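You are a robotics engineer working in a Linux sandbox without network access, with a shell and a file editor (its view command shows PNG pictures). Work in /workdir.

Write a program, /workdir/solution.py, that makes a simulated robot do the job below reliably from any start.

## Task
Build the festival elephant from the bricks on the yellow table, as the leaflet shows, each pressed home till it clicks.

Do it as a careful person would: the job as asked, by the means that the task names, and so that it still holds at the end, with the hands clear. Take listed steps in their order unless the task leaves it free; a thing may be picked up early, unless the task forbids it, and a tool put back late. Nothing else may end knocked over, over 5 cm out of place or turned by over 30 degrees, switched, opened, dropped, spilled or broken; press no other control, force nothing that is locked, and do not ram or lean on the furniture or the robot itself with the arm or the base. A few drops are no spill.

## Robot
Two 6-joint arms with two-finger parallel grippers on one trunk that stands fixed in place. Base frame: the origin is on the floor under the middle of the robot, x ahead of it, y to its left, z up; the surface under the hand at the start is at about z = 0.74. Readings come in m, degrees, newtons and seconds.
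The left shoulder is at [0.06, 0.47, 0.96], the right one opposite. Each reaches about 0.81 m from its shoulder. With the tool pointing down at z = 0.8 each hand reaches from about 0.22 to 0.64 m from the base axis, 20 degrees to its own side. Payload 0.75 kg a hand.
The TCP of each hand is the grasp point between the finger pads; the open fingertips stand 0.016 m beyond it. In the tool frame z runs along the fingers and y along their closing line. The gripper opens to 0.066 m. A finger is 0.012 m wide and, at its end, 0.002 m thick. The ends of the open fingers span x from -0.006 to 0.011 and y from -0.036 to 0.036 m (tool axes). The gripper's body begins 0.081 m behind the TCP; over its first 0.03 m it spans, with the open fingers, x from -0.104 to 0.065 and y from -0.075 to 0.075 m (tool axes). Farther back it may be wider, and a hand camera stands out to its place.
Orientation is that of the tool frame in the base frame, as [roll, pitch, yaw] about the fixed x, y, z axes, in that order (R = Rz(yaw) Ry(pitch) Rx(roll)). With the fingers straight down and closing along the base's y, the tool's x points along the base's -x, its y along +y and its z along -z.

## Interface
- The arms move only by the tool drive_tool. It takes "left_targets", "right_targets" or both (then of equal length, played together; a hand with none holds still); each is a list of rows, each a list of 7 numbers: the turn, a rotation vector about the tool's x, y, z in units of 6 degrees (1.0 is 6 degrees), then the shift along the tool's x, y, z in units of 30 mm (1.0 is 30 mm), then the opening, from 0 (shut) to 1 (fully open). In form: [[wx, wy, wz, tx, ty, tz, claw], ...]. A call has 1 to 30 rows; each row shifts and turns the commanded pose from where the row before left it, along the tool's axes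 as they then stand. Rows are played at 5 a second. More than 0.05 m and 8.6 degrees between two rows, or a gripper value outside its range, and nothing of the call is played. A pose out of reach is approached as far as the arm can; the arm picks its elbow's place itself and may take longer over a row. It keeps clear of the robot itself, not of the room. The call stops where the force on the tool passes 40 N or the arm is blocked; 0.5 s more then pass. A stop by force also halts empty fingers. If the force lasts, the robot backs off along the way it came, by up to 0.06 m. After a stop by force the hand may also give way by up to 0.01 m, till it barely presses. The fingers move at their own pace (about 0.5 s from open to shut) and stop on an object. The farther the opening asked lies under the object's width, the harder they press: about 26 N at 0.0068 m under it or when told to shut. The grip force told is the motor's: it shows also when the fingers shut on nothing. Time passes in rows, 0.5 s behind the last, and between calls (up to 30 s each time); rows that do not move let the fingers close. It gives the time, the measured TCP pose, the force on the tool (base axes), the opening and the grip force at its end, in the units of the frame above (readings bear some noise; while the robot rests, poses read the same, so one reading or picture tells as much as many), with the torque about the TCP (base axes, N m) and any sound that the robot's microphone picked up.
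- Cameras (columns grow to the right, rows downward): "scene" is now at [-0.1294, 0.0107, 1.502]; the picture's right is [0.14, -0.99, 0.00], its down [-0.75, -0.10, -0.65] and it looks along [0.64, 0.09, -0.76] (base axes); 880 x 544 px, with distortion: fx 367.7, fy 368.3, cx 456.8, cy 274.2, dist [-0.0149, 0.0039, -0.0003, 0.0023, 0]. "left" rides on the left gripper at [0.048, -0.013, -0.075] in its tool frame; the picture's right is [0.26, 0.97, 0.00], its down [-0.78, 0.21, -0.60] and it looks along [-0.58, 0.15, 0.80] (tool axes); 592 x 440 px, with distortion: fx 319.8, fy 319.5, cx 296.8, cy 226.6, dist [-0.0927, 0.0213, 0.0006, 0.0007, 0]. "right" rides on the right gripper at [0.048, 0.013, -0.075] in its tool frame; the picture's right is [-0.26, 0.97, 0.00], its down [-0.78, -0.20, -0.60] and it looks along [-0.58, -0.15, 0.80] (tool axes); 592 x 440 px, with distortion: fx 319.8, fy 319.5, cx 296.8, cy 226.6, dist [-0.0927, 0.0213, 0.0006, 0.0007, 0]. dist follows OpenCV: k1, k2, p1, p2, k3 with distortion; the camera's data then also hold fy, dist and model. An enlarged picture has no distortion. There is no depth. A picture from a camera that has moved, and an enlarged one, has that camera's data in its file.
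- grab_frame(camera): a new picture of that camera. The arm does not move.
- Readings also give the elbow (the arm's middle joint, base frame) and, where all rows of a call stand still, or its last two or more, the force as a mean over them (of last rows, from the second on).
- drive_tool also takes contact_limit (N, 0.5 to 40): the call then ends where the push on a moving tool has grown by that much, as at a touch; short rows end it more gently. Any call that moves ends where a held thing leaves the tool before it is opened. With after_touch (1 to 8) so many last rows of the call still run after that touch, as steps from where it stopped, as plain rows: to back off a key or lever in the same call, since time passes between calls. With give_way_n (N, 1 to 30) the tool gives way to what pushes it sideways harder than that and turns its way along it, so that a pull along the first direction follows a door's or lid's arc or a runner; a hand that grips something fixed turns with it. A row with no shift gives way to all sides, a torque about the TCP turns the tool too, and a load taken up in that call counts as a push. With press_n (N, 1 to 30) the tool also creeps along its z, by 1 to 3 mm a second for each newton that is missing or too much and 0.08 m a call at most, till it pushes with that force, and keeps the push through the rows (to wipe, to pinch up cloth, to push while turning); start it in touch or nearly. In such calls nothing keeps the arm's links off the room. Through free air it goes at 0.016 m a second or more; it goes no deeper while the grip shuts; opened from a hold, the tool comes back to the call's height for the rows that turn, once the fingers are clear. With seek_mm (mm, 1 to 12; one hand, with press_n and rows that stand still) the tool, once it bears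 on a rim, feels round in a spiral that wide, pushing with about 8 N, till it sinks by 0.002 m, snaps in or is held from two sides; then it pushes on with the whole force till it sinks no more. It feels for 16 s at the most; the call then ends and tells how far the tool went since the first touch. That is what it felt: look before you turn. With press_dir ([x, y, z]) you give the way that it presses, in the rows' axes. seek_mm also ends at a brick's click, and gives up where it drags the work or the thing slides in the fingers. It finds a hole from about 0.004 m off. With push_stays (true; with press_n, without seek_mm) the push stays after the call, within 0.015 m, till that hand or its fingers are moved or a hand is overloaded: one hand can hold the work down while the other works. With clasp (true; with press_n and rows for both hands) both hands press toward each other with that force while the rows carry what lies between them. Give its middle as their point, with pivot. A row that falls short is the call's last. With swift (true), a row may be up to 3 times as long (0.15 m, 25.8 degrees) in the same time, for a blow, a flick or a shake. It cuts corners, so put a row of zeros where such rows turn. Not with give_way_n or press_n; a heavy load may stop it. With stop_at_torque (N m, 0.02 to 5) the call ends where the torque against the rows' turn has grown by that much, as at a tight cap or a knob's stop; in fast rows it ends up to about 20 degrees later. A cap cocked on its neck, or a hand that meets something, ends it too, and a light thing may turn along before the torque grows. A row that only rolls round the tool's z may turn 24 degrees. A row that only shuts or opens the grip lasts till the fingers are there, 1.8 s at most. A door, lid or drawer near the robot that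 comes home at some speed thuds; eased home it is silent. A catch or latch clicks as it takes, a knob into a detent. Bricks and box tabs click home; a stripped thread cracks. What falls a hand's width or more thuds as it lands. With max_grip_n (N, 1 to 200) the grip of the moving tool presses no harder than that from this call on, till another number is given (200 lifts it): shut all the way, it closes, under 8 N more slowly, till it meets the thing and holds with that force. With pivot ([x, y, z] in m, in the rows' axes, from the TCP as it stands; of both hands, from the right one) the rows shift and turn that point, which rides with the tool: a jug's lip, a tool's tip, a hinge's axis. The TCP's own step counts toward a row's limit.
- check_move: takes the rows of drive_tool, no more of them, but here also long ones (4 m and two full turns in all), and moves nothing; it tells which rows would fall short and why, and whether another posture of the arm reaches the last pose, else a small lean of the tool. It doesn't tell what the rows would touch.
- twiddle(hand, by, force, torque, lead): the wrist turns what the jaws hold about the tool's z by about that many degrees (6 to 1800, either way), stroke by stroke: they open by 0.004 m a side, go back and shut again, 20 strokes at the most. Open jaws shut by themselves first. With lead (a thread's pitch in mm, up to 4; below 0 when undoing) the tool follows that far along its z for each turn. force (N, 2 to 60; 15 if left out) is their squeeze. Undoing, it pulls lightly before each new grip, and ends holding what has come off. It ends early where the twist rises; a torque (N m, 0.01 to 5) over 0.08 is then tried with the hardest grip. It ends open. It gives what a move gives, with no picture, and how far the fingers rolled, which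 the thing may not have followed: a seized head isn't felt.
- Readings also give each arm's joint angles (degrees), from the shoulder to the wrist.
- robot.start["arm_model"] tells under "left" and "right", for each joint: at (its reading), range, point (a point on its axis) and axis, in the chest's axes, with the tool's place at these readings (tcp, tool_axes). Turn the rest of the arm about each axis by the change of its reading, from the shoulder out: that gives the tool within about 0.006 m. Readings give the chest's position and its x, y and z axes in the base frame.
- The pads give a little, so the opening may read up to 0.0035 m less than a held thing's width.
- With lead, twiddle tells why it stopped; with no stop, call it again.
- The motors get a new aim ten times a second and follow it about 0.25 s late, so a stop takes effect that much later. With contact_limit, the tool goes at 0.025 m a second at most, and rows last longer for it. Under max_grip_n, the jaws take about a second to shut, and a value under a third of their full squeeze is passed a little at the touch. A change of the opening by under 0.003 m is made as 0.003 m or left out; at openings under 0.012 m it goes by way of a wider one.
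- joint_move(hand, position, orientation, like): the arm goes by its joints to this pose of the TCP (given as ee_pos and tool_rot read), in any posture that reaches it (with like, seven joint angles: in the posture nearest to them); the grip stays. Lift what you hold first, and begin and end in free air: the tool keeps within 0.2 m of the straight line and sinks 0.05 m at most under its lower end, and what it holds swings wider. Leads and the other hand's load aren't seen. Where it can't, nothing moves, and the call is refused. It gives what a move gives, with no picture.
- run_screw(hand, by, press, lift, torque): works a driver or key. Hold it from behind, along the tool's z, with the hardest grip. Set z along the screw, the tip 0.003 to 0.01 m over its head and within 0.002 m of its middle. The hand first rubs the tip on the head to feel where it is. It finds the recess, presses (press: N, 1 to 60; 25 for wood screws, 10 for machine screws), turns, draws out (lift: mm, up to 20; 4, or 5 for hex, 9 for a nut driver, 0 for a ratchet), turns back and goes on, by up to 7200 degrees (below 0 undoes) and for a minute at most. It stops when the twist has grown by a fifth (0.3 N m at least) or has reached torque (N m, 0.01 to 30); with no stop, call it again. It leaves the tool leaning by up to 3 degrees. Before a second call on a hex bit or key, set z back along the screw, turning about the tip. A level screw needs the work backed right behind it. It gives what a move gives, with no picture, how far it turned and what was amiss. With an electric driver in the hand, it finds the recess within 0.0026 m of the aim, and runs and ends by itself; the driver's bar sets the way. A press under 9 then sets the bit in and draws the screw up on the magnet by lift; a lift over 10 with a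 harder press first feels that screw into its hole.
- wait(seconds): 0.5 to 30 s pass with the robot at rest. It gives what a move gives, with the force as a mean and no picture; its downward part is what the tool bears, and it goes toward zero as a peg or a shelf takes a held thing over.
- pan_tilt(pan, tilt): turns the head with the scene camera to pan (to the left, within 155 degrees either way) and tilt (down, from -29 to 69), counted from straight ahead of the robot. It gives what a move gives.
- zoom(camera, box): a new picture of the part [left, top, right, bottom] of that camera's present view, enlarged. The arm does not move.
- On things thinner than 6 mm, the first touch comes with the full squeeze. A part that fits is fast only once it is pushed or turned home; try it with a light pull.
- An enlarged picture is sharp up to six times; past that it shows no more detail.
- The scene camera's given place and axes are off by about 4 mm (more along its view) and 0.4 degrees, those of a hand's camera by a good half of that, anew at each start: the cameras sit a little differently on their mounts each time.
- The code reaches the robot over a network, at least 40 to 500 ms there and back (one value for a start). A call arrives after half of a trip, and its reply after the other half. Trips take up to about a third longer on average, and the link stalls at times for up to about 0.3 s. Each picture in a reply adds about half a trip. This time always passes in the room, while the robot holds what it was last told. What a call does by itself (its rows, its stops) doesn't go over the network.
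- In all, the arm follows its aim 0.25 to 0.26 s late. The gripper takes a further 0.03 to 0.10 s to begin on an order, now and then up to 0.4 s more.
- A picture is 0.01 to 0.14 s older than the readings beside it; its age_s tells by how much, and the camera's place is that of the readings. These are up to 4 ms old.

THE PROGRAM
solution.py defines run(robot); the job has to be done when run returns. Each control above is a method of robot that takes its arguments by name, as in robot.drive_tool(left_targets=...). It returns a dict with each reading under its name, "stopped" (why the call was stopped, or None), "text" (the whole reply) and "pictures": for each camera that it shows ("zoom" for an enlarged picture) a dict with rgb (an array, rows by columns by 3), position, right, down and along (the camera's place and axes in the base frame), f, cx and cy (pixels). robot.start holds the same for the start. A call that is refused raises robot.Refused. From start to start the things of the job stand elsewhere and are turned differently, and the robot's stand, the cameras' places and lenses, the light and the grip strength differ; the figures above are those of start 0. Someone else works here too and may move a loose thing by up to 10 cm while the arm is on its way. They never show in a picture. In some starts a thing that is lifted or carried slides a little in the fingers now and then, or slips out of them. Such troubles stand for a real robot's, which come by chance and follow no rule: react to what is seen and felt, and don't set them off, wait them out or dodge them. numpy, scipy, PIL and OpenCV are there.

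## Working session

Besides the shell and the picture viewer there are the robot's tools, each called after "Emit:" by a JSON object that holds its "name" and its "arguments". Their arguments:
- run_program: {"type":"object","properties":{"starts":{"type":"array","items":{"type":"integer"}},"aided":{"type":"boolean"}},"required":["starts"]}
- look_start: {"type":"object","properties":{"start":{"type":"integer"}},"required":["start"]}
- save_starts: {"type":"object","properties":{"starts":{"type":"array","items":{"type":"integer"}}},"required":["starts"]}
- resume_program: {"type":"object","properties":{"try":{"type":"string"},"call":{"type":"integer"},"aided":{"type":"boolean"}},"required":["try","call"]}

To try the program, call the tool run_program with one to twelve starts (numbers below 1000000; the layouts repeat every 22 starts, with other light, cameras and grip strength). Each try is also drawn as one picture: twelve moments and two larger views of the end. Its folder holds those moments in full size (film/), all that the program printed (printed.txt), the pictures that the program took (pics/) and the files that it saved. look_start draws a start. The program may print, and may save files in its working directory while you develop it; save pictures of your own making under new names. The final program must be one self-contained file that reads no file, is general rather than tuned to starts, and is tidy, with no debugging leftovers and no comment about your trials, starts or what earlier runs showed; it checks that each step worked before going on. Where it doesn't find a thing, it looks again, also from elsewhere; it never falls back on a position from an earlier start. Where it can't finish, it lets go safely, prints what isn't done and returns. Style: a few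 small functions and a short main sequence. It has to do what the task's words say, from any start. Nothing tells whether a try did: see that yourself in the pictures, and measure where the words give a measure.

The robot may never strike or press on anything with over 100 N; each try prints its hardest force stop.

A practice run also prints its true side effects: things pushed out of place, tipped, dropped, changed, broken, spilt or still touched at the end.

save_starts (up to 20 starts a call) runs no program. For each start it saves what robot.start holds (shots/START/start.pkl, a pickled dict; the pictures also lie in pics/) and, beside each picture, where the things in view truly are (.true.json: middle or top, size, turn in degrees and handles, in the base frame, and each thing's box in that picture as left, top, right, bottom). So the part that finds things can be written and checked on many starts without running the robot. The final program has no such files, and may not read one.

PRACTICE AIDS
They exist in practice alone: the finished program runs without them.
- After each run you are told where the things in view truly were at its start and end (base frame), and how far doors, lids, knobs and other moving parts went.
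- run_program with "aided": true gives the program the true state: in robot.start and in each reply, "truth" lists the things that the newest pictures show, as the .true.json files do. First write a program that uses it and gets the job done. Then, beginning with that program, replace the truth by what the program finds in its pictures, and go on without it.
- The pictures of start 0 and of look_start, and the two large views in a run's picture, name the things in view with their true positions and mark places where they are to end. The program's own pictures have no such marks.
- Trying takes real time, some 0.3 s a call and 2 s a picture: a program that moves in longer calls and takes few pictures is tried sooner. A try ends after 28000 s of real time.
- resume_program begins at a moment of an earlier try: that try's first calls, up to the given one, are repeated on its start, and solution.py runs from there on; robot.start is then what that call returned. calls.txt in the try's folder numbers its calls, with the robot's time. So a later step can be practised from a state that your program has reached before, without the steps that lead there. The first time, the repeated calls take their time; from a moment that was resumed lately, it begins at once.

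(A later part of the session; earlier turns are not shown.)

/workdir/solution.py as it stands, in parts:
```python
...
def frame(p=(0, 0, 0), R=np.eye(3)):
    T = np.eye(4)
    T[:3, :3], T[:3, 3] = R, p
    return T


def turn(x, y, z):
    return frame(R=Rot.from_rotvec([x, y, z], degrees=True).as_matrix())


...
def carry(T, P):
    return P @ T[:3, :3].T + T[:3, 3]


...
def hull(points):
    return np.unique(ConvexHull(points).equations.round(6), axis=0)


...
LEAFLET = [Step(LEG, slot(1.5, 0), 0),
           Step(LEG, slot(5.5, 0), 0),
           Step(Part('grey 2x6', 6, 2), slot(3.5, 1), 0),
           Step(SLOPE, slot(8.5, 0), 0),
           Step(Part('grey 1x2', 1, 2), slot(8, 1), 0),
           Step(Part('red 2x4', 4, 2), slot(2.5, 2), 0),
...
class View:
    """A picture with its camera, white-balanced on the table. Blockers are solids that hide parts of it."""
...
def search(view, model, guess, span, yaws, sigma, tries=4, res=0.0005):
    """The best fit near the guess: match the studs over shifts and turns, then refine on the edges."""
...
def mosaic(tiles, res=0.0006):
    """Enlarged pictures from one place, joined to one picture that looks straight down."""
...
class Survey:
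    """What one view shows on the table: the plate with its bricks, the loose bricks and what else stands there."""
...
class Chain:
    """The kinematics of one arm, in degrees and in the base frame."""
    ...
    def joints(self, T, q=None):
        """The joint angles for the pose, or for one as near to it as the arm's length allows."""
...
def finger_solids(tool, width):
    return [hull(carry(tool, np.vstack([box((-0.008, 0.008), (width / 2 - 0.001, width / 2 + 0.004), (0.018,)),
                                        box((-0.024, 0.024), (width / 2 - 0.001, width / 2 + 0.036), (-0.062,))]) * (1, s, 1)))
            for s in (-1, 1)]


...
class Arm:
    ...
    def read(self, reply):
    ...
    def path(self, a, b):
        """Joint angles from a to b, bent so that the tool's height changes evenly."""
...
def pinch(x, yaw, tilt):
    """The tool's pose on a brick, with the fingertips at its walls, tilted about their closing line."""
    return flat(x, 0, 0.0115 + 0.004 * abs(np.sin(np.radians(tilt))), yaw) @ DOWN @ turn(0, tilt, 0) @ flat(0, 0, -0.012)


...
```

```bash
cd /workdir; cut -c1-140 runs/017_start1/printed.txt | tail -n +231 | grep -v -E "sight|\] off" | head -330
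```

```text
[545 546s] gripped 0.0307 sag 0.0104
[549 550s] laid (0.5 0.7 3.1 | 0.1 0.0 0.1) [-0.9 -1.1  4. ]
[563 563s] SURVEY 3 plate q 0.83 [ 0.474 -0.293] 8 unknown []
[563 563s] PUT 3 grey slope right [ 0.381 -0.029] cost 0.02
[576 571s] gripped 0.0304 sag 0.007
[578 578s]   q 0.67 0.55 (-6.6 -4.9 66.3 | -0.8 1.6 4.8) H (1.0 0.9 0.5 | 1.2 0.3 -0.8) F [ 2.6  1.7 -1. ] clicks 3
[580 580s] plate 0.43
[584 587s] laid (0.5 -0.1 2.1 | 0.1 0.1 -0.2) [-1.8 -3.2 12.2]
the plate is not where it was seen
[601 601s] SURVEY 3 plate q 0.83 [ 0.474 -0.293] 8 unknown []
[601 601s] PUT 3 grey slope right [ 0.389 -0.032] cost 0.26
[612 609s] gripped 0.0304 sag 0.0066
[614 615s]   q 0.70 0.58 (-8.5 -5.8 66.1 | -1.5 2.0 5.3) H (1.0 0.4 1.1 | -0.2 0.6 0.1) F [ 2.7  1.1 -1.1] clicks 3
[616 618s] plate 0.47
[621 626s] laid (0.5 0.5 1.4 | -0.1 0.1 -0.1) [-1.8 -2.5  7.6]
the plate is not where it was seen
[638 639s] SURVEY 3 plate q 0.83 [ 0.474 -0.293] 8 unknown []
[638 639s] PUT 3 grey slope right [ 0.396 -0.036] cost 0.28
[651 649s] gripped 0.0304 sag 0.006
[654 656s]   q 0.71 0.56 (-7.0 -6.0 68.4 | -1.1 2.1 4.6) H (0.4 0.8 1.8 | 0.1 0.8 -0.1) F [ 3.4  2.7 -0.3] clicks 3
[656 658s] plate 0.46
[661 667s] laid (0.2 1.0 0.8 | -0.2 0.3 -0.2) [-2.6 -4.  10.3]
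the plate is not where it was seen
[678 681s] SURVEY 3 plate q 0.83 [ 0.474 -0.293] 8 unknown []
[678 681s] PUT 3 grey slope right [ 0.403 -0.039] cost 0.88
[692 691s] gripped 0.0304 sag 0.007
[695 699s]   q 0.78 0.76 (-6.1 -6.4 69.2 | -1.6 5.5 5.5) H (-0.1 -0.2 0.4 | -0.1 0.4 0.2) F [ 3.   2.1 -1.4] clicks 3
[697 701s]   q 0.79 0.88 (5.0 2.8 38.1 | 0.6 2.5 0.6) H (0.4 -0.4 -0.1 | -0.2 0.3 0.0) F [0.1 0.  0.9] clicks 3
[699 703s]   q 0.84 0.89 (3.5 2.9 14.0 | 0.5 -0.2 0.6) H (0.3 -0.6 0.2 | -0.2 0.0 0.1) F [ 0.1 -0.1  1.7] clicks 3
[702 705s]   q 0.86 0.87 (1.3 0.8 5.7 | 0.0 -0.0 0.2) H (0.4 -0.2 0.1 | -0.2 0.1 0.2) F [1.1 0.2 1.4] clicks 3
[705 708s]   q 0.85 0.88 (0.2 0.5 6.7 | -0.2 -0.1 -0.2) H (0.3 0.2 -0.7 | 0.0 0.1 0.5) F [ 0.6 -1.1  0.3] clicks 3
[706 709s] lowered
[707 709s]   q 0.85 0.88 (0.8 2.0 4.4 | 0.2 -0.2 0.3) H (0.1 -0.5 0.4 | -0.1 0.1 0.3) F [-1.4 -1.2  6.6] clicks 3
[708 710s] press 7
[709 711s]   q 0.86 0.88 (0.8 1.9 4.4 | 0.0 -0.2 0.4) H (0.1 -0.8 0.5 | -0.2 0.2 0.2) F [-0.2 -0.7 12.7] clicks 3
[713 714s]   q 0.85 0.87 (-0.7 -0.0 6.2 | 0.2 -0.1 0.1) H (-0.0 -0.6 -0.0 | -0.2 0.1 0.1) F [-0.4  0.   0.2] clicks 3
[716 717s]   q 0.85 0.87 (0.1 -0.4 7.7 | -0.1 0.0 0.0) H (-0.1 -0.3 0.3 | -0.2 0.1 0.2) F [-0.1 -0.3  0.4] clicks 3
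[717 718s] lowered
[718 718s]   q 0.85 0.87 (0.1 0.1 3.5 | -0.0 -0.0 0.1) H (0.1 -0.5 0.1 | -0.2 0.2 0.2) F [-1.8 -0.9  5.4] clicks 3
[719 719s] press 7
[720 720s]   q 0.86 0.87 (0.1 0.1 3.1 | -0.1 -0.0 0.1) H (0.1 -0.3 0.2 | -0.1 0.1 0.2) F [0.5 0.2 9.8] clicks 3
[721 721s] HEARD click
[721 721s] press 13
[722 722s]   q 0.85 0.86 (0.0 0.1 0.5 | 0.1 0.0 -0.0) H (-0.0 -0.4 0.7 | -0.1 -0.0 0.1) F [ 3.2  1.1 14.9] clicks 4
[737 735s] SURVEY 4 plate q 0.82 [ 0.474 -0.293] 7 unknown []
[737 735s] PUT 4 grey 1x2 right [ 0.478 -0.095] cost 0.08
[750 744s] gripped 0.0304 sag 0.006
[752 748s]   q 0.76 0.82 (-3.9 -7.5 67.5 | -1.0 7.5 4.8) H (0.5 -0.9 1.8 | 0.1 0.7 -0.0) F [ 3.4  1.7 -1. ] clicks 4
[754 751s]   q 0.79 0.87 (4.3 3.1 38.2 | 0.2 0.5 1.1) H (0.9 -0.7 1.1 | -0.4 0.5 -0.3) F [0.5 0.5 0.9] clicks 4
[756 752s]   q 0.72 0.88 (3.1 1.5 15.4 | 0.1 -0.0 0.3) H (0.6 -1.0 1.6 | -0.4 0.5 -0.3) F [ 0.6  0.3 -0.3] clicks 4
[759 755s]   q 0.69 0.87 (1.6 0.3 6.8 | -0.1 -0.2 -0.1) H (0.8 -0.5 1.8 | -0.5 0.2 -0.4) F [-0.3 -0.4  0.5] clicks 4
[762 757s]   q 0.68 0.87 (-0.7 -0.2 7.0 | 0.2 -0.4 -0.0) H (0.7 -1.1 2.0 | -0.5 -0.0 -0.3) F [ 0.8 -0.8  1.3] clicks 4
[765 759s]   q 0.73 0.86 (-0.2 -0.6 6.9 | -0.1 0.4 -0.1) H (0.7 -0.8 1.7 | -0.5 0.2 -0.4) F [1.  0.6 0.8] clicks 4
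[768 762s]   q 0.68 0.87 (-0.1 -0.0 7.0 | -0.2 -0.3 0.1) H (0.8 -0.3 1.8 | -0.5 0.1 -0.3) F [-0.3 -0.7  1.2] clicks 4
[769 763s] lowered
[770 763s]   q 0.70 0.86 (0.5 0.2 4.0 | -0.3 -0.5 0.1) H (0.5 -1.0 1.5 | -0.6 -0.2 -0.5) F [0.9 0.  1.8] clicks 4
[771 765s] press 7
[772 765s]   q 0.72 0.88 (-0.5 0.1 1.5 | 0.6 0.2 -0.1) H (-0.4 0.0 2.9 | 0.0 0.6 -0.1) F [1.6 0.1 5.5] clicks 4
[773 767s] HEARD click
[773 767s] press 13
[774 767s]   q 0.69 0.89 (-0.5 0.1 0.6 | 0.8 0.1 0.2) H (-0.2 -0.4 3.0 | 0.3 0.4 0.2) F [ 2.   0.4 12.5] clicks 5
[789 782s] SURVEY 5 plate q 0.81 [ 0.472 -0.293] 6 unknown []
[789 783s] RELAY red 2x4 [ 0.644 -0.214] right (-6.0 0.0 23.9 | 0.0 -30.0 0.0) [ 0.458 -0.14 ]
the red 2x4 is not where it was seen
[810 801s] SURVEY 5 plate q 0.81 [ 0.472 -0.293] 6 unknown []
[810 802s] RELAY red 2x4 [ 0.644 -0.214] right (6.0 0.0 23.9 | 0.0 30.0 0.0) [ 0.458 -0.14 ]
[820 810s] gripped 0.0304 sag -0.0039
[825 820s] laid (12.1 3.7 -7.6 | -0.7 1.8 0.3) [-4.2 -4.6 19.5]
[839 832s] SURVEY 5 plate q 0.81 [ 0.472 -0.293] 6 unknown []
[839 832s] PUT 5 red 2x4 right [ 0.455 -0.12 ] cost 0.26
[848 839s] gripped 0.0305 sag 0.0046
[850 843s]   q 0.86 0.78 (-6.2 -4.9 68.7 | 0.7 6.2 4.9) H (-2.4 -0.4 1.1 | 1.2 0.1 0.2) F [ 4.3  1.4 -0.5] clicks 5
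[852 845s]   q 0.86 0.84 (5.8 3.7 38.2 | 0.4 1.3 1.2) H (-2.4 -0.4 0.8 | 1.2 0.2 -0.1) F [-0.3 -0.5  1. ] clicks 5
[854 847s]   q 0.85 0.86 (4.1 2.4 15.5 | -0.2 -0.3 0.5) H (-2.5 -0.3 1.0 | 0.8 0.2 -0.0) F [0.2 0.  1. ] clicks 5
[857 849s]   q 0.84 0.86 (1.1 0.6 6.8 | -0.0 -0.0 -0.3) H (-2.6 -0.0 1.0 | 0.6 0.3 -0.0) F [-0.3  0.   0.4] clicks 5
[860 852s]   q 0.85 0.86 (-0.1 0.2 7.0 | -0.3 -0.1 -0.1) H (-2.6 -0.4 1.1 | 0.6 0.3 -0.0) F [1.2 0.7 1.1] clicks 5
[861 853s] lowered
[862 853s]   q 0.86 0.85 (-0.1 0.1 3.4 | -0.2 0.1 -0.1) H (-2.7 -0.4 1.3 | 0.9 0.5 -0.0) F [-0.6 -2.   5.2] clicks 5
[863 855s] press 7
[864 856s]   q 0.85 0.85 (0.0 0.0 3.0 | -0.6 -0.1 -0.1) H (-2.5 -0.5 1.3 | 0.6 0.5 -0.1) F [ 0.5 -0.1 14. ] clicks 5
[865 857s] press 13
[866 858s]   q 0.86 0.85 (-0.0 0.1 3.0 | -0.3 0.1 -0.1) H (-2.7 -0.3 1.4 | 0.8 0.5 -0.0) F [ 1.6  0.8 17.8] clicks 5
[867 859s] press 19
[868 860s]   q 0.84 0.85 (-0.0 0.0 2.8 | -0.7 0.1 -0.1) H (-2.8 -0.3 1.5 | 0.7 0.5 -0.1) F [ 5.2  2.  18.7] clicks 5
[869 861s] HEARD click
[869 861s] press 25
[870 862s]   q 0.86 0.85 (0.2 0.1 -0.1 | -0.3 -0.1 -0.0) H (-2.8 -0.3 1.6 | 0.6 0.1 0.0) F [ 6.   1.5 20.9] clicks 6
[885 875s] SURVEY 6 plate q 0.83 [ 0.471 -0.293] 5 unknown []
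[885 875s] PUT 6 grey 2x4 right [ 0.333 -0.168] cost 0.13
[896 883s] gripped 0.0304 sag 0.0051
[898 886s]   q 0.81 0.54 (-15.6 -8.9 69.6 | -2.1 0.8 5.1) H (-0.3 -0.4 -0.2 | 0.3 -0.1 -0.0) F [-2.4 -1.2 -0.4] clicks 6
[900 888s]   q 0.80 0.69 (-16.2 -0.4 41.0 | -0.2 3.2 0.0) H (-0.6 -0.5 -0.2 | 0.2 0.0 -0.1) F [-1.9 -0.9  0.1] clicks 6
[902 890s]   q 0.78 0.56 (23.8 -2.4 59.0 | 0.1 2.3 -0.1) H (-0.5 -0.7 0.0 | 0.2 0.1 -0.1) F [ 0.8  0.5 -1.9] clicks 6
[904 893s]   q 0.82 0.87 (27.8 3.8 32.5 | 0.9 0.8 0.4) H (-0.6 -0.5 -0.3 | 0.2 -0.0 -0.1) F [ 2.6  1.3 -1.1] clicks 6
[908 897s] laid (-1.2 -1.7 0.3 | 0.3 -0.2 0.0) [ 0.5 -0.3  8.5]
the plate cannot be made out for sure
[925 909s] SURVEY 6 plate q 0.82 [ 0.471 -0.293] 5 unknown []
[925 910s] PUT 6 grey 2x4 right [ 0.343 -0.168] cost 0.27
[936 918s] gripped 0.0304 sag 0.0058
[938 922s]   q 0.80 0.55 (-17.0 -8.6 69.6 | -2.0 0.8 5.3) H (-0.9 -0.6 -0.0 | 0.2 0.2 -0.3) F [-2.4 -0.9  0.1] clicks 6
[940 924s]   q 0.78 0.69 (-16.3 0.4 41.3 | -0.2 2.9 0.3) H (-0.7 -0.7 -0.3 | -0.0 0.3 -0.2) F [-2.6 -1.4  1. ] clicks 6
[942 926s]   q 0.80 0.54 (22.5 -2.5 59.3 | 0.3 1.1 -0.6) H (-0.3 -0.7 0.5 | 0.2 0.3 -0.3) F [ 0.3  0.2 -1.4] clicks 6
[944 928s]   q 0.84 0.86 (29.2 3.7 31.5 | 0.7 2.5 0.5) H (-0.7 -0.3 -0.5 | -0.0 0.3 -0.3) F [ 3.2  2.2 -0.7] clicks 6
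[948 933s] laid (1.4 0.9 1.8 | -0.2 0.4 -0.3) [-1.8 -3.6  9.2]
the plate cannot be made out for sure
[965 946s] SURVEY 6 plate q 0.82 [ 0.471 -0.293] 5 unknown []
[965 946s] PUT 6 grey 2x4 right [ 0.351 -0.169] cost 0.86
[975 954s] gripped 0.0304 sag 0.0052
[977 957s] plate 0.37
[981 962s] laid (-0.1 -1.9 0.4 | 0.2 0.0 -0.3) [-3.8 -3.1  7.6]
the plate is not where it was seen
[998 976s] SURVEY 6 plate q 0.82 [ 0.471 -0.293] 5 unknown []
[998 976s] PUT 6 grey 2x4 right [ 0.361 -0.167] cost 0.67
[1008 984s] gripped 0.0304 sag 0.0055
[1011 990s] plate 0.0
[1016 999s] laid (0.5 1.9 0.3 | -0.5 -0.0 -0.2) [-1.2 -1.2 10.1]
the plate is not where it was seen
[1033 1012s] SURVEY 6 plate q 0.83 [ 0.471 -0.293] 5 unknown []
[1033 1012s] PUT 6 grey 2x4 right [ 0.37  -0.164] cost 0.75
[1043 1019s] gripped 0.0304 sag 0.0053
[1046 1026s]   q 0.80 0.62 (12.4 5.6 71.4 | 1.9 -2.7 4.9) H (-0.2 0.5 -0.1 | 0.2 -0.2 -0.0) F [-2.8 -1.7 -0.5] clicks 6
[1048 1028s]   q 0.80 0.71 (3.3 -1.3 39.5 | -0.1 -2.1 0.4) H (-0.4 0.3 -0.4 | 0.2 -0.3 -0.2) F [-0.1 -0.6  2.1] clicks 6
[1050 1030s]   q 0.82 0.79 (-23.8 1.1 57.5 | -0.3 -1.9 -0.1) H (-0.7 0.5 0.2 | 0.2 -0.1 -0.1) F [-0.4  0.  -1.7] clicks 6
[1052 1032s]   q 0.83 0.85 (-11.3 -4.3 32.7 | -0.9 -0.9 0.5) H (-0.4 0.5 0.1 | 0.3 -0.2 -0.1) F [ 3.3  1.4 -2.2] clicks 6
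[1054 1034s]   q 0.85 0.84 (-9.4 -2.0 15.1 | -0.3 0.1 0.5) H (-0.1 0.4 -0.6 | 0.1 -0.1 -0.1) F [-0.1  0.2  1.3] clicks 6
[1057 1036s]   q 0.85 0.87 (-1.8 -1.3 5.1 | -0.3 -0.0 0.2) H (-0.3 0.6 -0.5 | 0.2 -0.2 -0.1) F [0.  0.2 1.5] clicks 6
[1060 1038s]   q 0.77 0.87 (0.5 -0.5 6.9 | 0.1 -0.2 0.0) H (0.1 0.4 0.0 | 0.2 -0.3 -0.1) F [0.7 0.8 1. ] clicks 6
[1063 1041s]   q 0.74 0.87 (0.1 0.2 6.5 | 0.1 -0.1 0.2) H (-0.4 -0.0 -0.7 | -0.0 -0.3 -0.2) F [0.4 0.6 0.4] clicks 6
[1064 1042s] lowered
[1065 1043s]   q 0.76 0.88 (0.1 -0.0 3.7 | -0.2 0.2 -0.2) H (-0.5 0.5 0.0 | 0.2 -0.4 -0.1) F [-0.8 -0.3  4.9] clicks 6
[1066 1044s] press 7
[1067 1045s]   q 0.76 0.87 (0.1 -0.1 2.9 | 0.1 0.1 -0.2) H (-0.2 0.4 0.1 | 0.1 -0.4 -0.1) F [-1.1  1.1 15.1] clicks 6
[1068 1047s] HEARD click
[1068 1047s] press 13
[1069 1048s]   q 0.74 0.86 (0.2 -0.1 0.3 | 0.1 -0.1 -0.1) H (-0.0 0.8 0.0 | 0.3 -0.5 -0.1) F [ 2.8  1.9 14.9] clicks 7
[1084 1061s] SURVEY 7 plate q 0.81 [ 0.47  -0.293] 4 unknown []
[1084 1061s] RELAY pink 2x4 [ 0.635 -0.543] right (-2.1 0.0 24.0 | 0.0 -10.0 0.0) [ 0.602 -0.524]
the pink 2x4 is not where it was seen
[1107 1080s] SURVEY 7 plate q 0.80 [ 0.47  -0.293] 4 unknown []
[1107 1080s] RELAY pink 2x4 [ 0.635 -0.543] right (-2.1 0.0 24.0 | 0.0 -10.0 0.0) [ 0.602 -0.524]
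the pink 2x4 is not where it was seen
[1130 1098s] SURVEY 7 plate q 0.81 [ 0.47  -0.293] 4 unknown []
[1130 1098s] RELAY pink 2x4 [ 0.635 -0.543] right (-2.1 0.0 24.0 | 0.0 -10.0 0.0) [ 0.602 -0.524]
the pink 2x4 is not where it was seen
[1155 1118s] SURVEY 7 plate q 0.80 [ 0.47  -0.293] 4 unknown []
[1155 1118s] RELAY pink 2x4 [ 0.635 -0.543] right (-16.0 -0.0 23.5 | 0.0 0.0 0.0) [ 0.602 -0.524]
[1167 1127s] gripped 0.0306 sag 0.0019
[1171 1132s] laid (-0.8 0.5 1.3 | -0.3 -0.2 0.1) [-0.8  0.   6. ]
[1185 1144s] SURVEY 7 plate q 0.80 [ 0.47  -0.293] 4 unknown []
[1185 1144s] PUT 7 pink 2x4 right [ 0.611 -0.518] cost 0.52
[1199 1154s] gripped 0.0304 sag 0.0029
[1201 1158s]   q 0.81 0.81 (4.3 -2.1 68.3 | -7.4 -0.5 4.6) H (1.2 -0.7 2.2 | -0.0 -0.0 0.2) F [ 2.7  1.3 -1.1] clicks 7
[1203 1161s]   q 0.83 0.86 (-3.9 4.6 37.9 | -0.0 0.7 1.2) H (0.7 -0.3 1.8 | -0.0 -0.0 0.1) F [ 0.8 -0.3  1.3] clicks 7
[1205 1163s]   q 0.83 0.85 (-1.8 4.4 15.4 | 0.5 0.7 0.3) H (0.9 -0.3 2.0 | -0.1 -0.1 0.2) F [0.4 0.7 0.6] clicks 7
[1208 1165s]   q 0.83 0.85 (-0.7 1.5 6.3 | 0.1 0.1 0.0) H (0.7 -0.7 1.8 | 0.0 -0.1 0.1) F [-0.4 -0.8 -0.2] clicks 7
[1211 1168s]   q 0.83 0.85 (0.3 0.0 7.3 | -0.1 0.1 -0.2) H (0.9 -0.7 2.2 | -0.1 -0.0 0.2) F [0.4 0.4 1.4] clicks 7
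[1212 1169s] lowered
[1213 1170s]   q 0.83 0.85 (-0.1 0.1 3.4 | -0.1 0.0 -0.0) H (1.3 -0.4 2.4 | -0.1 -0.1 0.2) F [-0.5 -0.4  5.1] clicks 7
[1214 1171s] press 7
[1215 1172s]   q 0.82 0.85 (-0.1 0.1 2.6 | -0.0 -0.1 0.1) H (1.2 -0.4 2.4 | -0.1 -0.1 0.2) F [ 0.2 -1.4 10.6] clicks 7
[1216 1174s] HEARD click
[1216 1174s] press 13
[1217 1175s]   q 0.83 0.85 (-0.2 -0.0 0.2 | -0.1 -0.1 0.1) H (1.2 -0.6 2.3 | -0.2 -0.1 0.1) F [ 0.3  0.8 15.3] clicks 8
[1232 1190s] SURVEY 8 plate q 0.81 [ 0.471 -0.293] 3 unknown []
[1232 1190s] RELAY grey slope [ 0.557 -0.105] right (-4.1 0.0 24.1 | 0.0 -20.0 0.0) [ 0.49 -0.14]
[1246 1199s] gripped 0.0307 sag 0.0092
[1250 1204s] laid (0.2 0.6 1.1 | 0.1 -0.2 -0.2) [-2.1 -2.4  6.9]
[1264 1216s] SURVEY 8 plate q 0.82 [ 0.471 -0.293] 3 unknown []
[1264 1216s] PUT 8 grey slope right [ 0.49  -0.132] cost 0.02
[1278 1226s] gripped 0.0305 sag 0.0058
[1280 1233s]   q 0.72 0.55 (-14.7 -7.0 69.2 | -2.0 0.2 5.3) H (-1.1 0.6 2.7 | -0.6 0.0 0.7) F [3.1 2.  0. ] clicks 8
[1282 1235s]   q 0.72 0.82 (21.1 -0.8 38.2 | -0.6 6.7 0.0) H (-0.9 -0.1 3.1 | -0.8 0.4 0.5) F [-1.8 -1.3  0.4] clicks 8
[1284 1238s]   q 0.74 0.77 (2.7 2.9 55.1 | 0.4 -0.5 0.4) H (-0.9 0.5 2.9 | -1.0 -0.6 0.8) F [ 3.1  1.1 -0.4] clicks 8
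[1286 1240s]   q 0.71 0.86 (12.0 1.0 17.6 | 0.9 -0.9 0.2) H (-1.1 0.5 2.2 | -0.6 -0.7 0.6) F [ 0.4 -0.2  1.3] clicks 8
[1289 1243s]   q 0.69 0.82 (1.4 1.1 5.4 | 0.3 0.1 0.5) H (-1.6 1.2 1.9 | -0.2 -0.3 0.6) F [ 0.8 -0.2  1.3] clicks 8
[1292 1245s]   q 0.75 0.80 (1.1 0.2 7.3 | -0.3 -0.0 -0.4) H (-1.5 0.8 2.9 | -0.5 -0.6 0.4) F [0.9 0.9 0.6] clicks 8
[1295 1248s]   q 0.74 0.81 (0.1 -0.3 6.4 | -0.1 -0.0 0.3) H (-1.1 0.8 2.6 | -0.7 -0.4 0.5) F [0.6 0.  0.9] clicks 8
[1296 1249s] lowered
[1297 1249s]   q 0.76 0.82 (0.0 -0.1 3.2 | -0.3 -0.3 0.2) H (-0.9 0.7 2.8 | -0.8 -0.7 0.7) F [-1.3 -0.7  4.9] clicks 8
[1298 1251s] press 7
[1299 1252s]   q 0.76 0.81 (-0.1 0.1 2.6 | 0.1 -0.4 -0.0) H (-1.4 0.7 2.6 | -0.5 -0.8 0.5) F [0.5 0.  9.9] clicks 8
[1300 1254s] press 13
[1301 1255s]   q 0.68 0.80 (-1.0 -0.1 -0.3 | -0.6 1.6 0.1) H (-1.9 0.2 2.9 | -1.2 1.2 0.7) F [ 2.8  2.4 12.8] clicks 8
[1302 1257s] press 19
[1303 1258s]   q 0.68 0.79 (-1.1 -0.2 -0.3 | -0.9 2.1 0.3) H (-2.0 0.1 2.9 | -1.4 1.6 0.9) F [ 2.5  3.5 17.1] clicks 8
[1304 1260s] HEARD click
[1304 1260s] press 25
[1305 1261s]   q 0.65 0.79 (-1.1 -0.3 -0.2 | -1.0 2.1 0.5) H (-1.7 -0.0 3.1 | -1.5 1.6 0.9) F [ 3.   2.5 23.9] clicks 9
[1320 1275s] SURVEY 9 plate q 0.77 [ 0.475 -0.292] 2 unknown []
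[1320 1276s] RELAY blue 2x2 [0.479 0.06 ] left (-2.1 0.0 24.0 | 0.0 -10.0 0.0) [ 0.378 -0.028]
[1328 1282s] gripped 0.0304 sag 0.0053
[1332 1286s] laid (-1.3 -0.6 0.1 | 0.2 -0.4 -0.0) [-2.9  1.4  8. ]
[1346 1298s] SURVEY 9 plate q 0.77 [ 0.475 -0.292] 2 unknown []
[1346 1298s] PUT 9 blue 2x2 right [ 0.384 -0.027] cost 0.06
[1359 1307s] gripped 0.0304 sag 0.0064
[1361 1312s]   q 0.82 0.58 (-11.7 -7.1 69.5 | 0.7 4.0 5.1) H (0.7 -0.4 2.3 | 0.8 0.2 0.2) F [3.  1.  0.3] clicks 9
[1363 1314s]   q 0.84 0.78 (8.5 1.6 37.6 | 0.4 2.5 0.8) H (0.9 -0.3 2.0 | 0.9 0.3 0.2) F [ 0.1 -0.9  0.9] clicks 9
[1365 1317s]   q 0.85 0.86 (-1.5 -0.0 58.0 | -0.0 1.4 -0.4) H (0.8 -0.1 2.7 | 0.9 0.2 0.2) F [ 2.1  0.7 -1.4] clicks 9
[1367 1319s]   q 0.83 0.88 (5.5 1.0 16.4 | 0.1 -0.4 0.5) H (0.9 -0.4 2.0 | 1.0 0.3 0.1) F [0.2 0.3 1.4] clicks 9
[1370 1322s]   q 0.82 0.87 (0.2 0.7 7.1 | 0.1 -0.4 0.1) H (0.5 0.0 2.1 | 0.9 -0.0 0.1) F [ 0.3 -0.2  1.7] clicks 9
[1373 1324s]   q 0.84 0.88 (0.4 -0.0 7.2 | 0.1 -0.1 -0.1) H (0.7 0.5 1.5 | 1.5 0.1 0.3) F [0.6 0.4 1.5] clicks 9
[1374 1326s] lowered
[1375 1326s]   q 0.83 0.88 (0.8 0.7 4.1 | -0.1 0.1 -0.0) H (0.4 -0.5 2.6 | 0.9 0.1 0.2) F [-1.7 -2.2  8.6] clicks 9
[1376 1328s] press 7
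[1377 1329s]   q 0.83 0.87 (0.9 0.6 4.2 | -0.5 -0.1 0.2) H (0.6 -0.1 2.8 | 0.8 -0.1 0.0) F [-1.  -1.1 16.7] clicks 9
[1378 1330s] press 13
[1379 1331s]   q 0.83 0.88 (0.9 0.6 4.1 | -0.5 0.2 0.1) H (0.5 -0.1 2.8 | 0.9 0.3 0.1) F [-2.3 -0.3 18.6] clicks 9
[1380 1332s] press 19
[1381 1333s]   q 0.82 0.88 (0.9 0.6 4.0 | -0.4 0.5 0.1) H (0.7 -0.3 2.3 | 1.0 0.4 0.0) F [ 0.1 -0.4 22.5] clicks 9
[1382 1335s] press 25
[1383 1336s]   q 0.83 0.88 (0.9 0.6 4.0 | -0.5 0.5 0.2) H (0.8 -0.3 2.3 | 0.9 0.4 0.0) F [ 2.3  1.4 26.6] clicks 9
[1384 1337s] press 31
[1385 1338s]   q 0.82 0.88 (0.9 0.7 4.0 | -0.2 0.4 0.2) H (0.7 -0.2 2.9 | 1.5 0.3 -0.1) F [ 3.4  1.5 32.9] clicks 9
[1386 1340s] press 37
[1387 1341s]   q 0.83 0.88 (0.9 0.8 4.0 | -0.4 0.5 0.2) H (0.7 -0.3 3.2 | 1.3 0.3 -0.1) F [ 3.   1.7 33.8] clicks 9
[1391 1345s]   q 0.83 0.88 (0.5 -2.1 5.3 | 0.1 0.2 0.6) H (0.6 -0.2 2.8 | 1.5 0.2 0.0) F [-0.6  0.1  1.5] clicks 9
[1394 1347s]   q 0.84 0.88 (-0.8 0.5 6.6 | 0.4 0.0 -0.1) H (0.8 -0.2 2.7 | 1.4 0.3 0.0) F [ 0.1 -0.2  0.1] clicks 9
[1397 1350s]   q 0.83 0.88 (-0.3 0.3 6.8 | 0.1 -0.3 -0.1) H (1.0 -0.0 2.7 | 1.5 0.1 -0.0) F [-0.2  0.3  1.4] clicks 9
[1398 1351s] lowered
[1399 1351s]   q 0.83 0.87 (0.0 0.3 3.1 | 0.2 -0.5 0.4) H (1.0 -0.1 3.0 | 1.5 0.1 0.1) F [-0.7  0.6  4.6] clicks 9
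[1400 1353s] press 7
[1401 1354s]   q 0.83 0.87 (0.0 0.4 2.5 | 0.1 -0.4 0.6) H (0.9 -0.2 2.9 | 1.7 0.1 0.1) F [ 1.8 -1.4 12.2] clicks 9
[1402 1356s] press 13
[1403 1356s]   q 0.83 0.88 (0.1 0.4 -0.0 | -0.0 -0.5 0.5) H (0.9 -0.2 3.1 | 1.4 -0.0 0.0) F [ 3.8  0.3 13.5] clicks 9
[1404 1358s] HEARD click
[1404 1358s] press 19
[1405 1359s]   q 0.83 0.88 (0.1 0.4 -0.0 | -0.1 -0.2 0.5) H (1.1 -0.1 3.0 | 1.5 0.1 0.0) F [ 3.9  0.9 18. ] clicks 10
[1420 1373s] SURVEY 10 plate q 0.78 [ 0.468 -0.294] 1 unknown []
[1420 1374s] PUT 10 orange round right [ 0.569 -0.406] cost 0.07
[1434 1383s] gripped 0.0301 sag 0.0027
[1436 1389s]   q 0.78 0.54 (-8.1 15.6 68.4 | 3.0 1.0 5.1) H (-0.3 0.9 0.9 | 0.5 -0.2 0.2) F [ 3.2  0.5 -0.6] clicks 10
[1438 1391s]   q 0.77 0.56 (0.6 -6.4 41.4 | 1.8 -0.1 0.4) H (-0.8 0.8 0.7 | 0.7 0.2 -0.0) F [0.2 0.2 1.3] clicks 10
[1440 1393s]   q 0.78 0.74 (1.4 -6.1 15.1 | 1.6 -0.0 0.3) H (-0.6 0.7 0.6 | 0.8 0.3 -0.0) F [0.6 0.2 2.4] clicks 10
[1443 1396s]   q 0.77 0.85 (2.0 -4.3 5.6 | 1.5 -0.1 0.1) H (-0.8 0.9 0.8 | 0.8 0.2 -0.0) F [0.3 0.2 1.2] clicks 10
[1446 1399s]   q 0.76 0.86 (1.0 0.0 6.0 | 0.1 -0.2 -0.3) H (-0.5 1.0 0.7 | 0.8 0.2 -0.1) F [0.7 0.1 1.1] clicks 10
[1449 1401s]   q 0.77 0.87 (-0.1 0.1 6.8 | -0.2 0.4 -0.0) H (-0.2 1.3 -0.0 | 0.8 0.2 -0.2) F [0.1 0.2 0.8] clicks 10
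[1450 1402s] lowered
[1451 1403s]   q 0.77 0.86 (0.0 -0.2 2.8 | 0.1 0.1 -0.0) H (-0.6 1.0 0.6 | 0.9 0.5 -0.1) F [-1.6 -1.7  6. ] clicks 10
[1452 1405s] press 7
[1453 1406s]   q 0.77 0.86 (-0.1 -0.3 1.9 | -0.1 0.3 0.2) H (-0.7 1.0 0.7 | 0.8 0.4 -0.1) F [-0.2 -1.3 11.2] clicks 10
[1454 1408s] HEARD click
[1454 1408s] press 13
[1455 1409s]   q 0.75 0.86 (0.0 -0.2 -0.3 | -0.2 0.2 0.2) H (-0.8 1.2 1.0 | 0.6 0.3 -0.1) F [ 3.6  0.6 12.6] clicks 11
[1470 1422s] SURVEY 11 plate q 0.78 [ 0.467 -0.294] 0 unknown []
built 11
```

```bash
cd /workdir; ls runs/017_start1; ls runs/017_start1/pics | wc -l; ls runs/017_start1/pics | sed -n 1,60p | tr '\n' ' '; head -40 runs/017_start1/calls.txt | cut -c1-200; du -sh runs/017_start1; df -h . | tail -1; cat runs/017_start1/pics/$(ls runs/017_start1/pics | grep right.json | head -2 | tail -1); cat dev/util.py
```

```text
calls.txt
film
film.png
pics
printed.txt
solution.py
1372
000_left.json 000_left.png 000_right.json 000_right.png 000_scene.json 000_scene.png 004_scene.json 004_scene.png 005_zoom.json 005_zoom.png 006_zoom.json 006_zoom.png 007_zoom.json 007_zoom.png 008_zoom.json 008_zoom.png 009_zoom.json 009_zoom.png 010_zoom.json 010_zoom.png 011_zoom.json 011_zoom.png 012_zoom.json 012_zoom.png 016_right.json 016_right.png 027_scene.json 027_scene.png 028_zoom.json 028_zoom.png 029_zoom.json 029_zoom.png 030_zoom.json 030_zoom.png 031_zoom.json 031_zoom.png 032_zoom.json 032_zoom.png 033_zoom.json 033_zoom.png 034_zoom.json 034_zoom.png 035_zoom.json 035_zoom.png 039_right.json 039_right.png 041_right.json 041_right.png 044_right.json 044_right.png 047_right.json 047_right.png 049_right.json 049_right.png 054_right.json 054_right.png 056_right.json 056_right.png 058_right.json 058_right.png 1 1.3 s pan_tilt
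2 3.4 s joint_move
3 4.7 s joint_move
4 4.9 s grab_frame
5 5.1 s zoom
6 5.2 s zoom
7 5.4 s zoom
8 5.6 s zoom
9 5.8 s zoom
10 5.9 s zoom
11 6.1 s zoom
12 6.3 s zoom
13 12.2 s joint_move
14 13.0 s drive_tool
15 13.2 s grab_frame
16 14.7 s drive_tool
17 15.6 s joint_move
18 16.4 s joint_move
19 17.8 s drive_tool
20 18.9 s drive_tool
21 19.9 s drive_tool
22 21.5 s drive_tool
23 23.1 s joint_move
24 23.2 s grab_frame
25 23.3 s zoom
26 23.5 s zoom
27 23.7 s zoom
28 23.9 s zoom
29 24.0 s zoom
30 24.2 s zoom
31 24.4 s zoom
32 24.6 s zoom
33 30.2 s joint_move
34 31.1 s drive_tool
35 31.2 s grab_frame
36 32.3 s drive_tool
37 32.4 s grab_frame
38 33.4 s joint_move
39 34.2 s joint_move
40 34.3 s grab_frame
327M	runs/017_start1
/dev/vda        252G  2.2G   79G   3% /
{"position": [0.456, -0.2706, 0.9181], "right": [-0.2276, 0.9737, -0.0009], "down": [0.7831, 0.1836, 0.5942], "along": [0.5788, 0.1346, -0.8044], "f": 319.8, "cx": 296.8, "cy": 226.6, "fy": 319.5, "dist": [-0.0927, 0.0213, 0.0006, 0.0007, 0], "model": "radial", "age_s": 0.139}import sys,pickle,glob,time,numpy as np,cv2
np.set_printoptions(precision=4,suppress=True,linewidth=200)
KIND={'green base plate':'plate','grey two-by-two brick':'grey 2x2','grey two-by-six brick':'grey 2x6','grey two-by-two sloped brick':'grey slope','grey one-by-two brick':'grey 1x2','red two-by-four brick':'red 2x4','grey two-by-four brick':'grey 2x4','pink two-by-four brick':'pink 2x4','blue two-by-two brick':'blue 2x2','orange round brick':'orange round'}
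def draw(L,view,items,blockers=(),k=2,crop=None):
    im=cv2.resize(view.rgb,None,fx=k,fy=k,interpolation=cv2.INTER_CUBIC)
    if len(blockers):
        h,w=view.rgb.shape[:2]
        U,V=np.meshgrid(np.arange(w),np.arange(h))
        K=np.array([[view.f[0],0,view.c[0]],[0,view.f[1],view.c[1]],[0,0,1]])
        xy=cv2.undistortPoints(np.stack([U,V],-1).reshape(-1,1,2).astype(np.float32),K,view.dist).reshape(h,w,2)
        P=L.carry(view.T,np.dstack([xy,np.ones((h,w))])*0.4)
        m=cv2.resize(L.hidden(view.eye,P,blockers).astype(np.uint8),None,fx=k,fy=k)
        cv2.drawContours(im,cv2.findContours(m,cv2.RETR_LIST,cv2.CHAIN_APPROX_NONE)[0],-1,(0,255,255),1)
    for it in items:
        model,T=it[:2]; b=it[2] if len(it)>2 else blockers
        i,s=L.support(view,model,T,b)
        uv=(view.project(L.carry(T,model.points[i]))+0.5)*k-0.5
        for (u,v),q in zip(uv,s): cv2.circle(im,(int(u*16),int(v*16)),16,(0,255,0) if q>0.4 else (255,0,255),-1,cv2.LINE_AA,4)
    if crop is not None:
        c=(view.project(crop[0][None])[0]*k).astype(int); r=crop[1]
        im=np.pad(im,((r,r),(r,r),(0,0)))[max(c[1],0):max(c[1],0)+2*r,max(c[0],0):max(c[0],0)+2*r]
        im=np.pad(im,((0,2*r-im.shape[0]),(0,2*r-im.shape[1]),(0,0)))
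    return im
def sheet(ims,cols,out='pics/m1.png'):
    H=max(i.shape[0] for i in ims);W=max(i.shape[1] for i in ims)
    m=np.zeros((H*((len(ims)+cols-1)//cols),W*cols,3),np.uint8)
    for k,i in enumerate(ims): m[k//cols*H:k//cols*H+i.shape[0],k%cols*W:k%cols*W+i.shape[1]]=i
    cv2.imwrite(out,m[...,::-1])
```

```bash
cd /workdir; cat > dev/replay.py <<'EOF'
import sys,glob,json,re,pickle,os
sys.path.insert(0,'/workdir/dev')
import numpy as np, cv2
def load_lib(path='/workdir/solution.py'):
    import types
    L=types.ModuleType('L'); exec(compile(open(path).read(),path,'exec'),L.__dict__); return L
def pic(p):
    d=json.load(open(p[:-4]+'.json')); d['rgb']=cv2.imread(p)[...,::-1].copy(); return d
def pics(run): return sorted(glob.glob(f'/workdir/runs/{run}/pics/*.png'),key=lambda p:int(os.path.basename(p).split('_')[0]))
def start(n): return pickle.load(open(f'/workdir/shots/{n}/start.pkl','rb'))
EOF
cat > dev/t20.py <<'EOF'
from replay import *
L=load_lib(); np.set_printoptions(precision=3,suppress=True,linewidth=200)
run='017_start1'; S=start(1)
P=pics(run)[3:]
log=[l for l in open(f'/workdir/runs/{run}/printed.txt')]
built=[int(l.split('SURVEY')[1].split()[0]) for l in log if 'SURVEY' in l]
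def campose(d): return L.frame(d['position'],L.Rot.from_matrix(np.c_[d['right'],d['down'],d['along']]).as_matrix())
mount={}; chain={}
for h in ('left','right'):
    T=L.frame(S[h+'_ee_pos'],L.Rot.from_euler('xyz',S[h+'_tool_rot'],degrees=True).as_matrix())
    mount[h]=L.inv(T)@campose(S['pictures'][h]); chain[h]=L.Chain(S,h)
tiles=[];k=0;out=[];last={}
for p in P:
    kind=p.split('_')[-1][:-4]
    if kind=='scene': tiles=[]; continue
    if kind=='zoom':
        tiles.append(pic(p))
        if len(tiles)==8: table=L.Survey(L.mosaic(tiles),built[k]); k+=1; n=0
        continue
    d=pic(p); T=campose(d)@L.inv(mount[kind]); n+=1
    aimp=L.carry(T,np.array([0,0,0.04]))
    b=min(table.bricks,key=lambda b:L.norm((b.pose[:3,3]-aimp)[:2]))
    overplate=L.norm((table.plate[:3,3]-aimp)[:2])<0.075
    if not overplate and n>3: continue
    model,pose=(table.stage,table.plate) if overplate else (b.part.model,b.pose)
    best=None
    for E in ([last[kind]] if kind in last else [])+[np.eye(3),L.turn(0,-5,-4)[:3,:3]]:
        C=L.frame(T[:3,3],E@T[:3,:3]); cam=C@mount[kind]
        d2=dict(d,position=cam[:3,3],right=cam[:3,0],down=cam[:3,1],along=cam[:3,2])
        bl=L.finger_solids(C,0.03 if overplate else 0.05)
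        if overplate and table.built<11: bl.append(L.hull(L.carry(C@L.inv(L.pinch(0,0,0)),L.LEAFLET[table.built].part.envelope*1.1)))
        fit=L.search(L.View(d2,bl),model,pose,0.025,range(-8,9,2),L.LOOSE,4)
        if best is None or fit.quality>best[0]: best=fit.quality,pose@L.inv(fit.pose)@C
        if fit.quality>0.75: break
    q,true=best
    if q>0.72:
        last[kind]=true[:3,:3]@T[:3,:3].T
        out.append((kind,chain[kind].joints(T),T,true,overplate,q,os.path.basename(p)))
pickle.dump(out,open('/workdir/dev/err17.pkl','wb'))
print(len(out))
EOF
cd dev; time python t20.py; cat > t21.py <<'EOF'
from replay import *
L=load_lib(); np.set_printoptions(precision=1,suppress=True,linewidth=200)
out=pickle.load(open('err17.pkl','rb')); prev=None
for kind,q,T,true,op,qual,name in out:
    if prev is not None and abs(q-prev).max()<4: continue
    prev=q
    r=L.Rot.from_matrix(true[:3,:3]@T[:3,:3].T).as_rotvec(degrees=True)
    print(kind[0],'P' if op else 'b',q,'pos',(true-T)[:3,3]*1000,'base',r,'tool',T[:3,:3].T@r)
EOF
python t21.py | awk 'NR%2==1' | head -60
```

```text
266
r P [25.3 34.8 80.5 -0.  64.9 -2.7] pos [ 5.7  2.1 -0.5] base [-7.2 -0.8  4.8] tool [ 6.8  2.7 -4.8]
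r b [47.8 39.  83.   7.  56.1 -6.2] pos [ 5.1 -0.5 -4.8] base [-6.5 -3.   5.9] tool [ 6.2  3.6 -5.9]
r P [ 17.3  25.3  98.1  -0.4  56.8 -71.2] pos [ 6.2  1.1 -0.5] base [-6.9 -0.   5.7] tool [ 0.2  6.9 -5.6]
r P [ 16.5  31.  101.9   4.5  46.6 -69.4] pos [ 4.   2.9 -1.8] base [-6.3  0.7  6.8] tool [-0.3  6.5 -6.7]
r b [ 47.1  40.1  81.    7.1  57.1 -14.6] pos [ 5.2 -1.  -4.6] base [-6.5 -3.   5.8] tool [ 5.7  4.4 -5.7]
r P [ 17.1  25.3  98.1  -0.3  56.5 -71.2] pos [ 5.6  1.8 -0.9] base [-7.   0.1  5.7] tool [ 0.2  7.  -5.7]
r P [ 17.8  31.8 100.4   1.   48.4 -64.9] pos [ 5.2  2.6 -0.9] base [-6.5  0.4  6.6] tool [ 0.4  6.6 -6.5]
r b [46.5 39.9 81.4  8.  56.7 68.4] pos [ 5.8  0.3 -5.2] base [-6.6 -2.4  5.8] tool [ 5.4 -4.7 -5.6]
r P [ 17.3  25.8  97.7  -0.1  56.7 -71.1] pos [ 5.8  1.2 -0.6] base [-7.   0.1  5.7] tool [ 0.1  7.  -5.7]
r P [ 17.8  32.  100.2   1.7  48.4 -65.9] pos [ 5.1  2.8 -1.1] base [-6.4  0.5  6.6] tool [ 0.3  6.5 -6.5]
r b [ 40.1  30.6  99.1   8.3  48.1 114.7] pos [ 6.8  0.8 -3.9] base [-6.2 -2.   6.5] tool [-0.1 -6.6 -6.4]
r P [ 17.1  25.2  97.5   0.1  57.2 -71.4] pos [ 5.8  1.3 -0.7] base [-7.   0.1  5.7] tool [ 0.1  7.  -5.7]
r P [ 17.8  32.1  99.8   1.2  49.7 -65. ] pos [ 5.4  2.2 -0.7] base [-6.5  0.4  6.5] tool [ 0.5  6.7 -6.3]
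r b [ 39.9  32.2  96.3   8.   49.5 107.9] pos [ 7.   0.2 -4.2] base [-6.2 -2.1  6.7] tool [ 0.6 -6.6 -6.7]
r P [ 17.1  25.6  97.9   0.2  57.  -71.4] pos [ 5.6  1.2 -0.7] base [-7.   0.1  5.7] tool [ 0.1  7.  -5.6]
r P [ 17.9  31.2 101.8   1.   47.1 -64.2] pos [ 4.8  2.5 -1.1] base [-6.5  0.6  6.6] tool [ 0.3  6.5 -6.6]
r b [  45.8   44.8   79.2    8.3   54.3 -117.9] pos [ 4.9 -0.8 -5.7] base [-6.4 -3.1  5.8] tool [-5.4  4.7 -5.7]
r P [ 18.5  29.7  97.1   0.2  55.2 -64. ] pos [ 5.8  1.1 -0.2] base [-6.9  0.1  6. ] tool [ 0.9  7.  -5.8]
r b [ 46.7  41.6  70.5   0.1  68.3 146.9] pos [ 9.7  0.4 -2.5] base [-6.5 -2.5  4.1] tool [-3.6 -6.  -4.1]
r P [ 17.2  25.2  98.1  -0.5  57.2 -71.1] pos [ 6.   1.2 -0.6] base [-6.9  0.1  5.7] tool [ 0.2  7.  -5.6]
r P [ 11.8  23.6 104.5   8.6  50.5 -75.8] pos [ 3.1  2.2 -3.1] base [-6.6  1.   6.6] tool [-0.9  6.8 -6.5]
r b [40.8 31.5 88.9 -0.  60.1 11.5] pos [ 8.2  1.  -1.8] base [-7.  -2.5  5.7] tool [ 7.4  1.2 -5.6]
r b [38.9 36.6 95.1  8.7 45.6 10. ] pos [ 3.9  1.3 -4.7] base [-6.  -1.2  6.9] tool [ 5.8  2.1 -6.8]
r P [ 22.8  30.1  96.6   8.3  50.8 -65.2] pos [ 2.9  1.8 -3.5] base [-6.5 -0.2  6.4] tool [ 0.3  6.5 -6.4]
l b [ 38.   27.3  96.4   0.   56.3 -66.1] pos [ 3.2  2.5 -3.4] base [ 2.2 -1.1 -2.5] tool [-0.5  2.4  2.5]
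l b [ 37.6  35.1  97.7   3.4  47.3 -65.9] pos [ 1.8  2.4 -3.9] base [ 2.1 -1.  -2.7] tool [-0.5  2.3  2.7]
r b [ 60.1  46.3  69.2   7.6  62.2 -55.4] pos [ 5.9 -2.4 -7.1] base [-5.7 -4.8  5.2] tool [ 1.7  7.3 -5.1]
r b [ 59.3  47.3  67.    8.   63.5 -60.5] pos [ 5.6 -1.7 -7.2] base [-6.  -4.8  5.1] tool [ 0.9  7.7 -5. ]
r P [ 20.9  26.2  99.1   4.3  53.  -65.1] pos [ 4.5  1.6 -1.8] base [-6.5 -0.   6.3] tool [ 0.3  6.4 -6.4]
r b [ 50.7  51.3  53.8   5.7  67.3 -34.2] pos [ 5.4  0.  -6.7] base [-6.3 -3.   4.5] tool [ 2.9  5.9 -5. ]
r b [ 49.7  56.3  56.2  13.8  57.1 -34.5] pos [ 0.7  0.  -9.3] base [-6.5 -3.4  5.4] tool [ 3.2  6.1 -5.9]
r b [53.3 48.1 65.7  5.7 64.6 -4.9] pos [ 5.7 -1.3 -5.3] base [-6.5 -4.2  5. ] tool [ 6.9  3.5 -4.9]
r P [ 30.5  32.4  86.1  -0.4  61.  121.4] pos [ 7.6  2.1 -1.6] base [-6.9 -1.5  5.3] tool [-1.6 -6.8 -5.4]
r b [ 53.1  46.9  60.3  -0.1  72.9 -13.5] pos [ 7.6 -0.3 -2.2] base [-6.4 -3.9  3.8] tool [ 6.2  4.3 -3.8]
r b [ 51.5  50.5  67.3   8.1  59.6 -14.1] pos [ 4.  -1.3 -6.5] base [-5.8 -3.5  5.6] tool [ 5.5  4.  -5.6]
r P [ 30.3  35.5  86.7   2.9  58.6 125.2] pos [ 6.3  1.7 -2.4] base [-6.7 -1.3  5.6] tool [-1.9 -6.7 -5.5]
r b [ 51.6  48.3  65.4   5.8  64.5 -18.1] pos [ 5.1 -0.9 -5.5] base [-6.6 -4.   4.7] tool [ 5.9  4.9 -4.6]
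r b [ 51.5  48.3  57.8   0.1  74.3 152.9] pos [ 8.6  0.1 -3.3] base [-6.2 -4.1  3.5] tool [-5.3 -5.3 -3.5]
r b [ 50.2  51.4  65.7   8.1  61.1 151.7] pos [ 5.6 -0.4 -6.1] base [-5.8 -3.7  5.3] tool [-4.7 -5.2 -5.3]
r P [ 29.   34.8  87.9   6.   56.5 -58. ] pos [ 4.   1.  -3.4] base [-6.9 -0.8  6. ] tool [ 1.1  7.  -5.8]
r b [41.9 50.9 53.   0.1 76.5 30.7] pos [ 6.5  2.  -2.4] base [-7.4 -2.9  3.3] tool [ 7.8 -1.4 -3.3]
r b [40.1 52.8 62.4  7.7 62.  29.9] pos [ 3.7  1.7 -5.2] base [-6.3 -2.   5.1] tool [ 6.6 -0.6 -5.1]
r P [ 27.2  31.2  90.5   8.1  56.1 -61.6] pos [ 3.8  0.9 -3.8] base [-6.9 -0.7  5.9] tool [ 0.7  7.  -5.9]
r b [ 34.4  50.5  60.6 -29.9  55.9  70.6] pos [11.  11.2  7.4] base [-6.9 -2.3  3.3] tool [ 3.2 -4.7 -5.5]
r b [  34.3   50.8   59.9  -30.    56.2 -109.1] pos [13.2  9.5  9.8] base [-6.8 -1.2  3.1] tool [-3.6  3.7 -5.5]
r b [  29.2   57.5   59.7  -24.5   46.3 -107.8] pos [ 9.9 10.1  3.7] base [-7.1 -2.   4. ] tool [-3.   4.6 -6.4]
r b [ 40.   42.7  76.9   8.3  57.  -38.3] pos [ 4.5  0.2 -5.5] base [-6.7 -0.8  6. ] tool [ 1.9  6.6 -5.8]
r P [ 18.2  22.8 101.    6.6  53.4 -70. ] pos [ 4.1  1.3 -2.7] base [-7.   0.3  6.2] tool [-0.3  6.9 -6.3]
r b [ 47.8  22.1 105.2   0.1  53.1 -51.2] pos [10.4 -1.  -2.2] base [-6.4 -2.3  6.1] tool [ 1.3  6.7 -6.1]
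r b [ 46.3  29.3 109.6   9.   38.8 -52.3] pos [ 4.3 -0.5 -4.9] base [-5.6 -1.9  7.4] tool [ 1.   5.9 -7.3]
r b [ 46.8  23.3 103.3  -0.2  53.8 -59.3] pos [ 9.9 -1.1 -1.7] base [-6.4 -2.4  6. ] tool [ 0.6  6.9 -6. ]
r b [ 45.2  30.  108.1   8.7  39.2 -60.5] pos [ 4.1 -0.3 -4.9] base [-5.7 -1.9  7.2] tool [ 0.2  6.1 -7.1]
r P [ 29.1  30.7  86.7   2.   63.6 -56.9] pos [ 5.7 -0.1 -2.1] base [-7.2 -1.1  5.2] tool [ 1.6  7.3 -5. ]
r b [ 44.9  26.3 106.6   8.7  44.5 -69.4] pos [ 5.2 -1.4 -5.1] base [-5.9 -2.6  7. ] tool [-0.2  6.4 -7. ]
r P [ 27.1  26.7  87.5  -0.4  65.4 -62.5] pos [ 7.   0.4 -1.5] base [-7.4 -0.9  4.7] tool [ 1.   7.4 -4.8]
r b [ 44.1  27.5 104.7   8.1  45.6 103. ] pos [ 6.1 -0.  -4.6] base [-5.8 -2.2  6.9] tool [ 1.2 -6.2 -6.9]
r b [44.5 26.5 97.7  0.1 56.2 96.3] pos [ 9.9  0.1 -2. ] base [-6.2 -2.6  5.9] tool [ 1.8 -6.5 -5.8]
r b [ 42.9  32.6 103.1   8.8  41.9  95.4] pos [ 4.5  1.  -4.8] base [-5.4 -1.8  7.2] tool [ 2.  -5.4 -7.2]
r P [ 27.9  30.   88.3   3.6  62.4 -58.6] pos [ 6.   0.  -2.1] base [-7.2 -1.1  5.5] tool [ 1.5  7.3 -5.2]
r P [ 24.3  30.3  95.2   8.2  52.5 -64.4] pos [ 3.6  2.  -3.3] base [-6.7 -0.3  6.2] tool [ 0.3  6.8 -6.1]
real	3m3.509s
user	2m39.419s
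sys	0m3.776s
```

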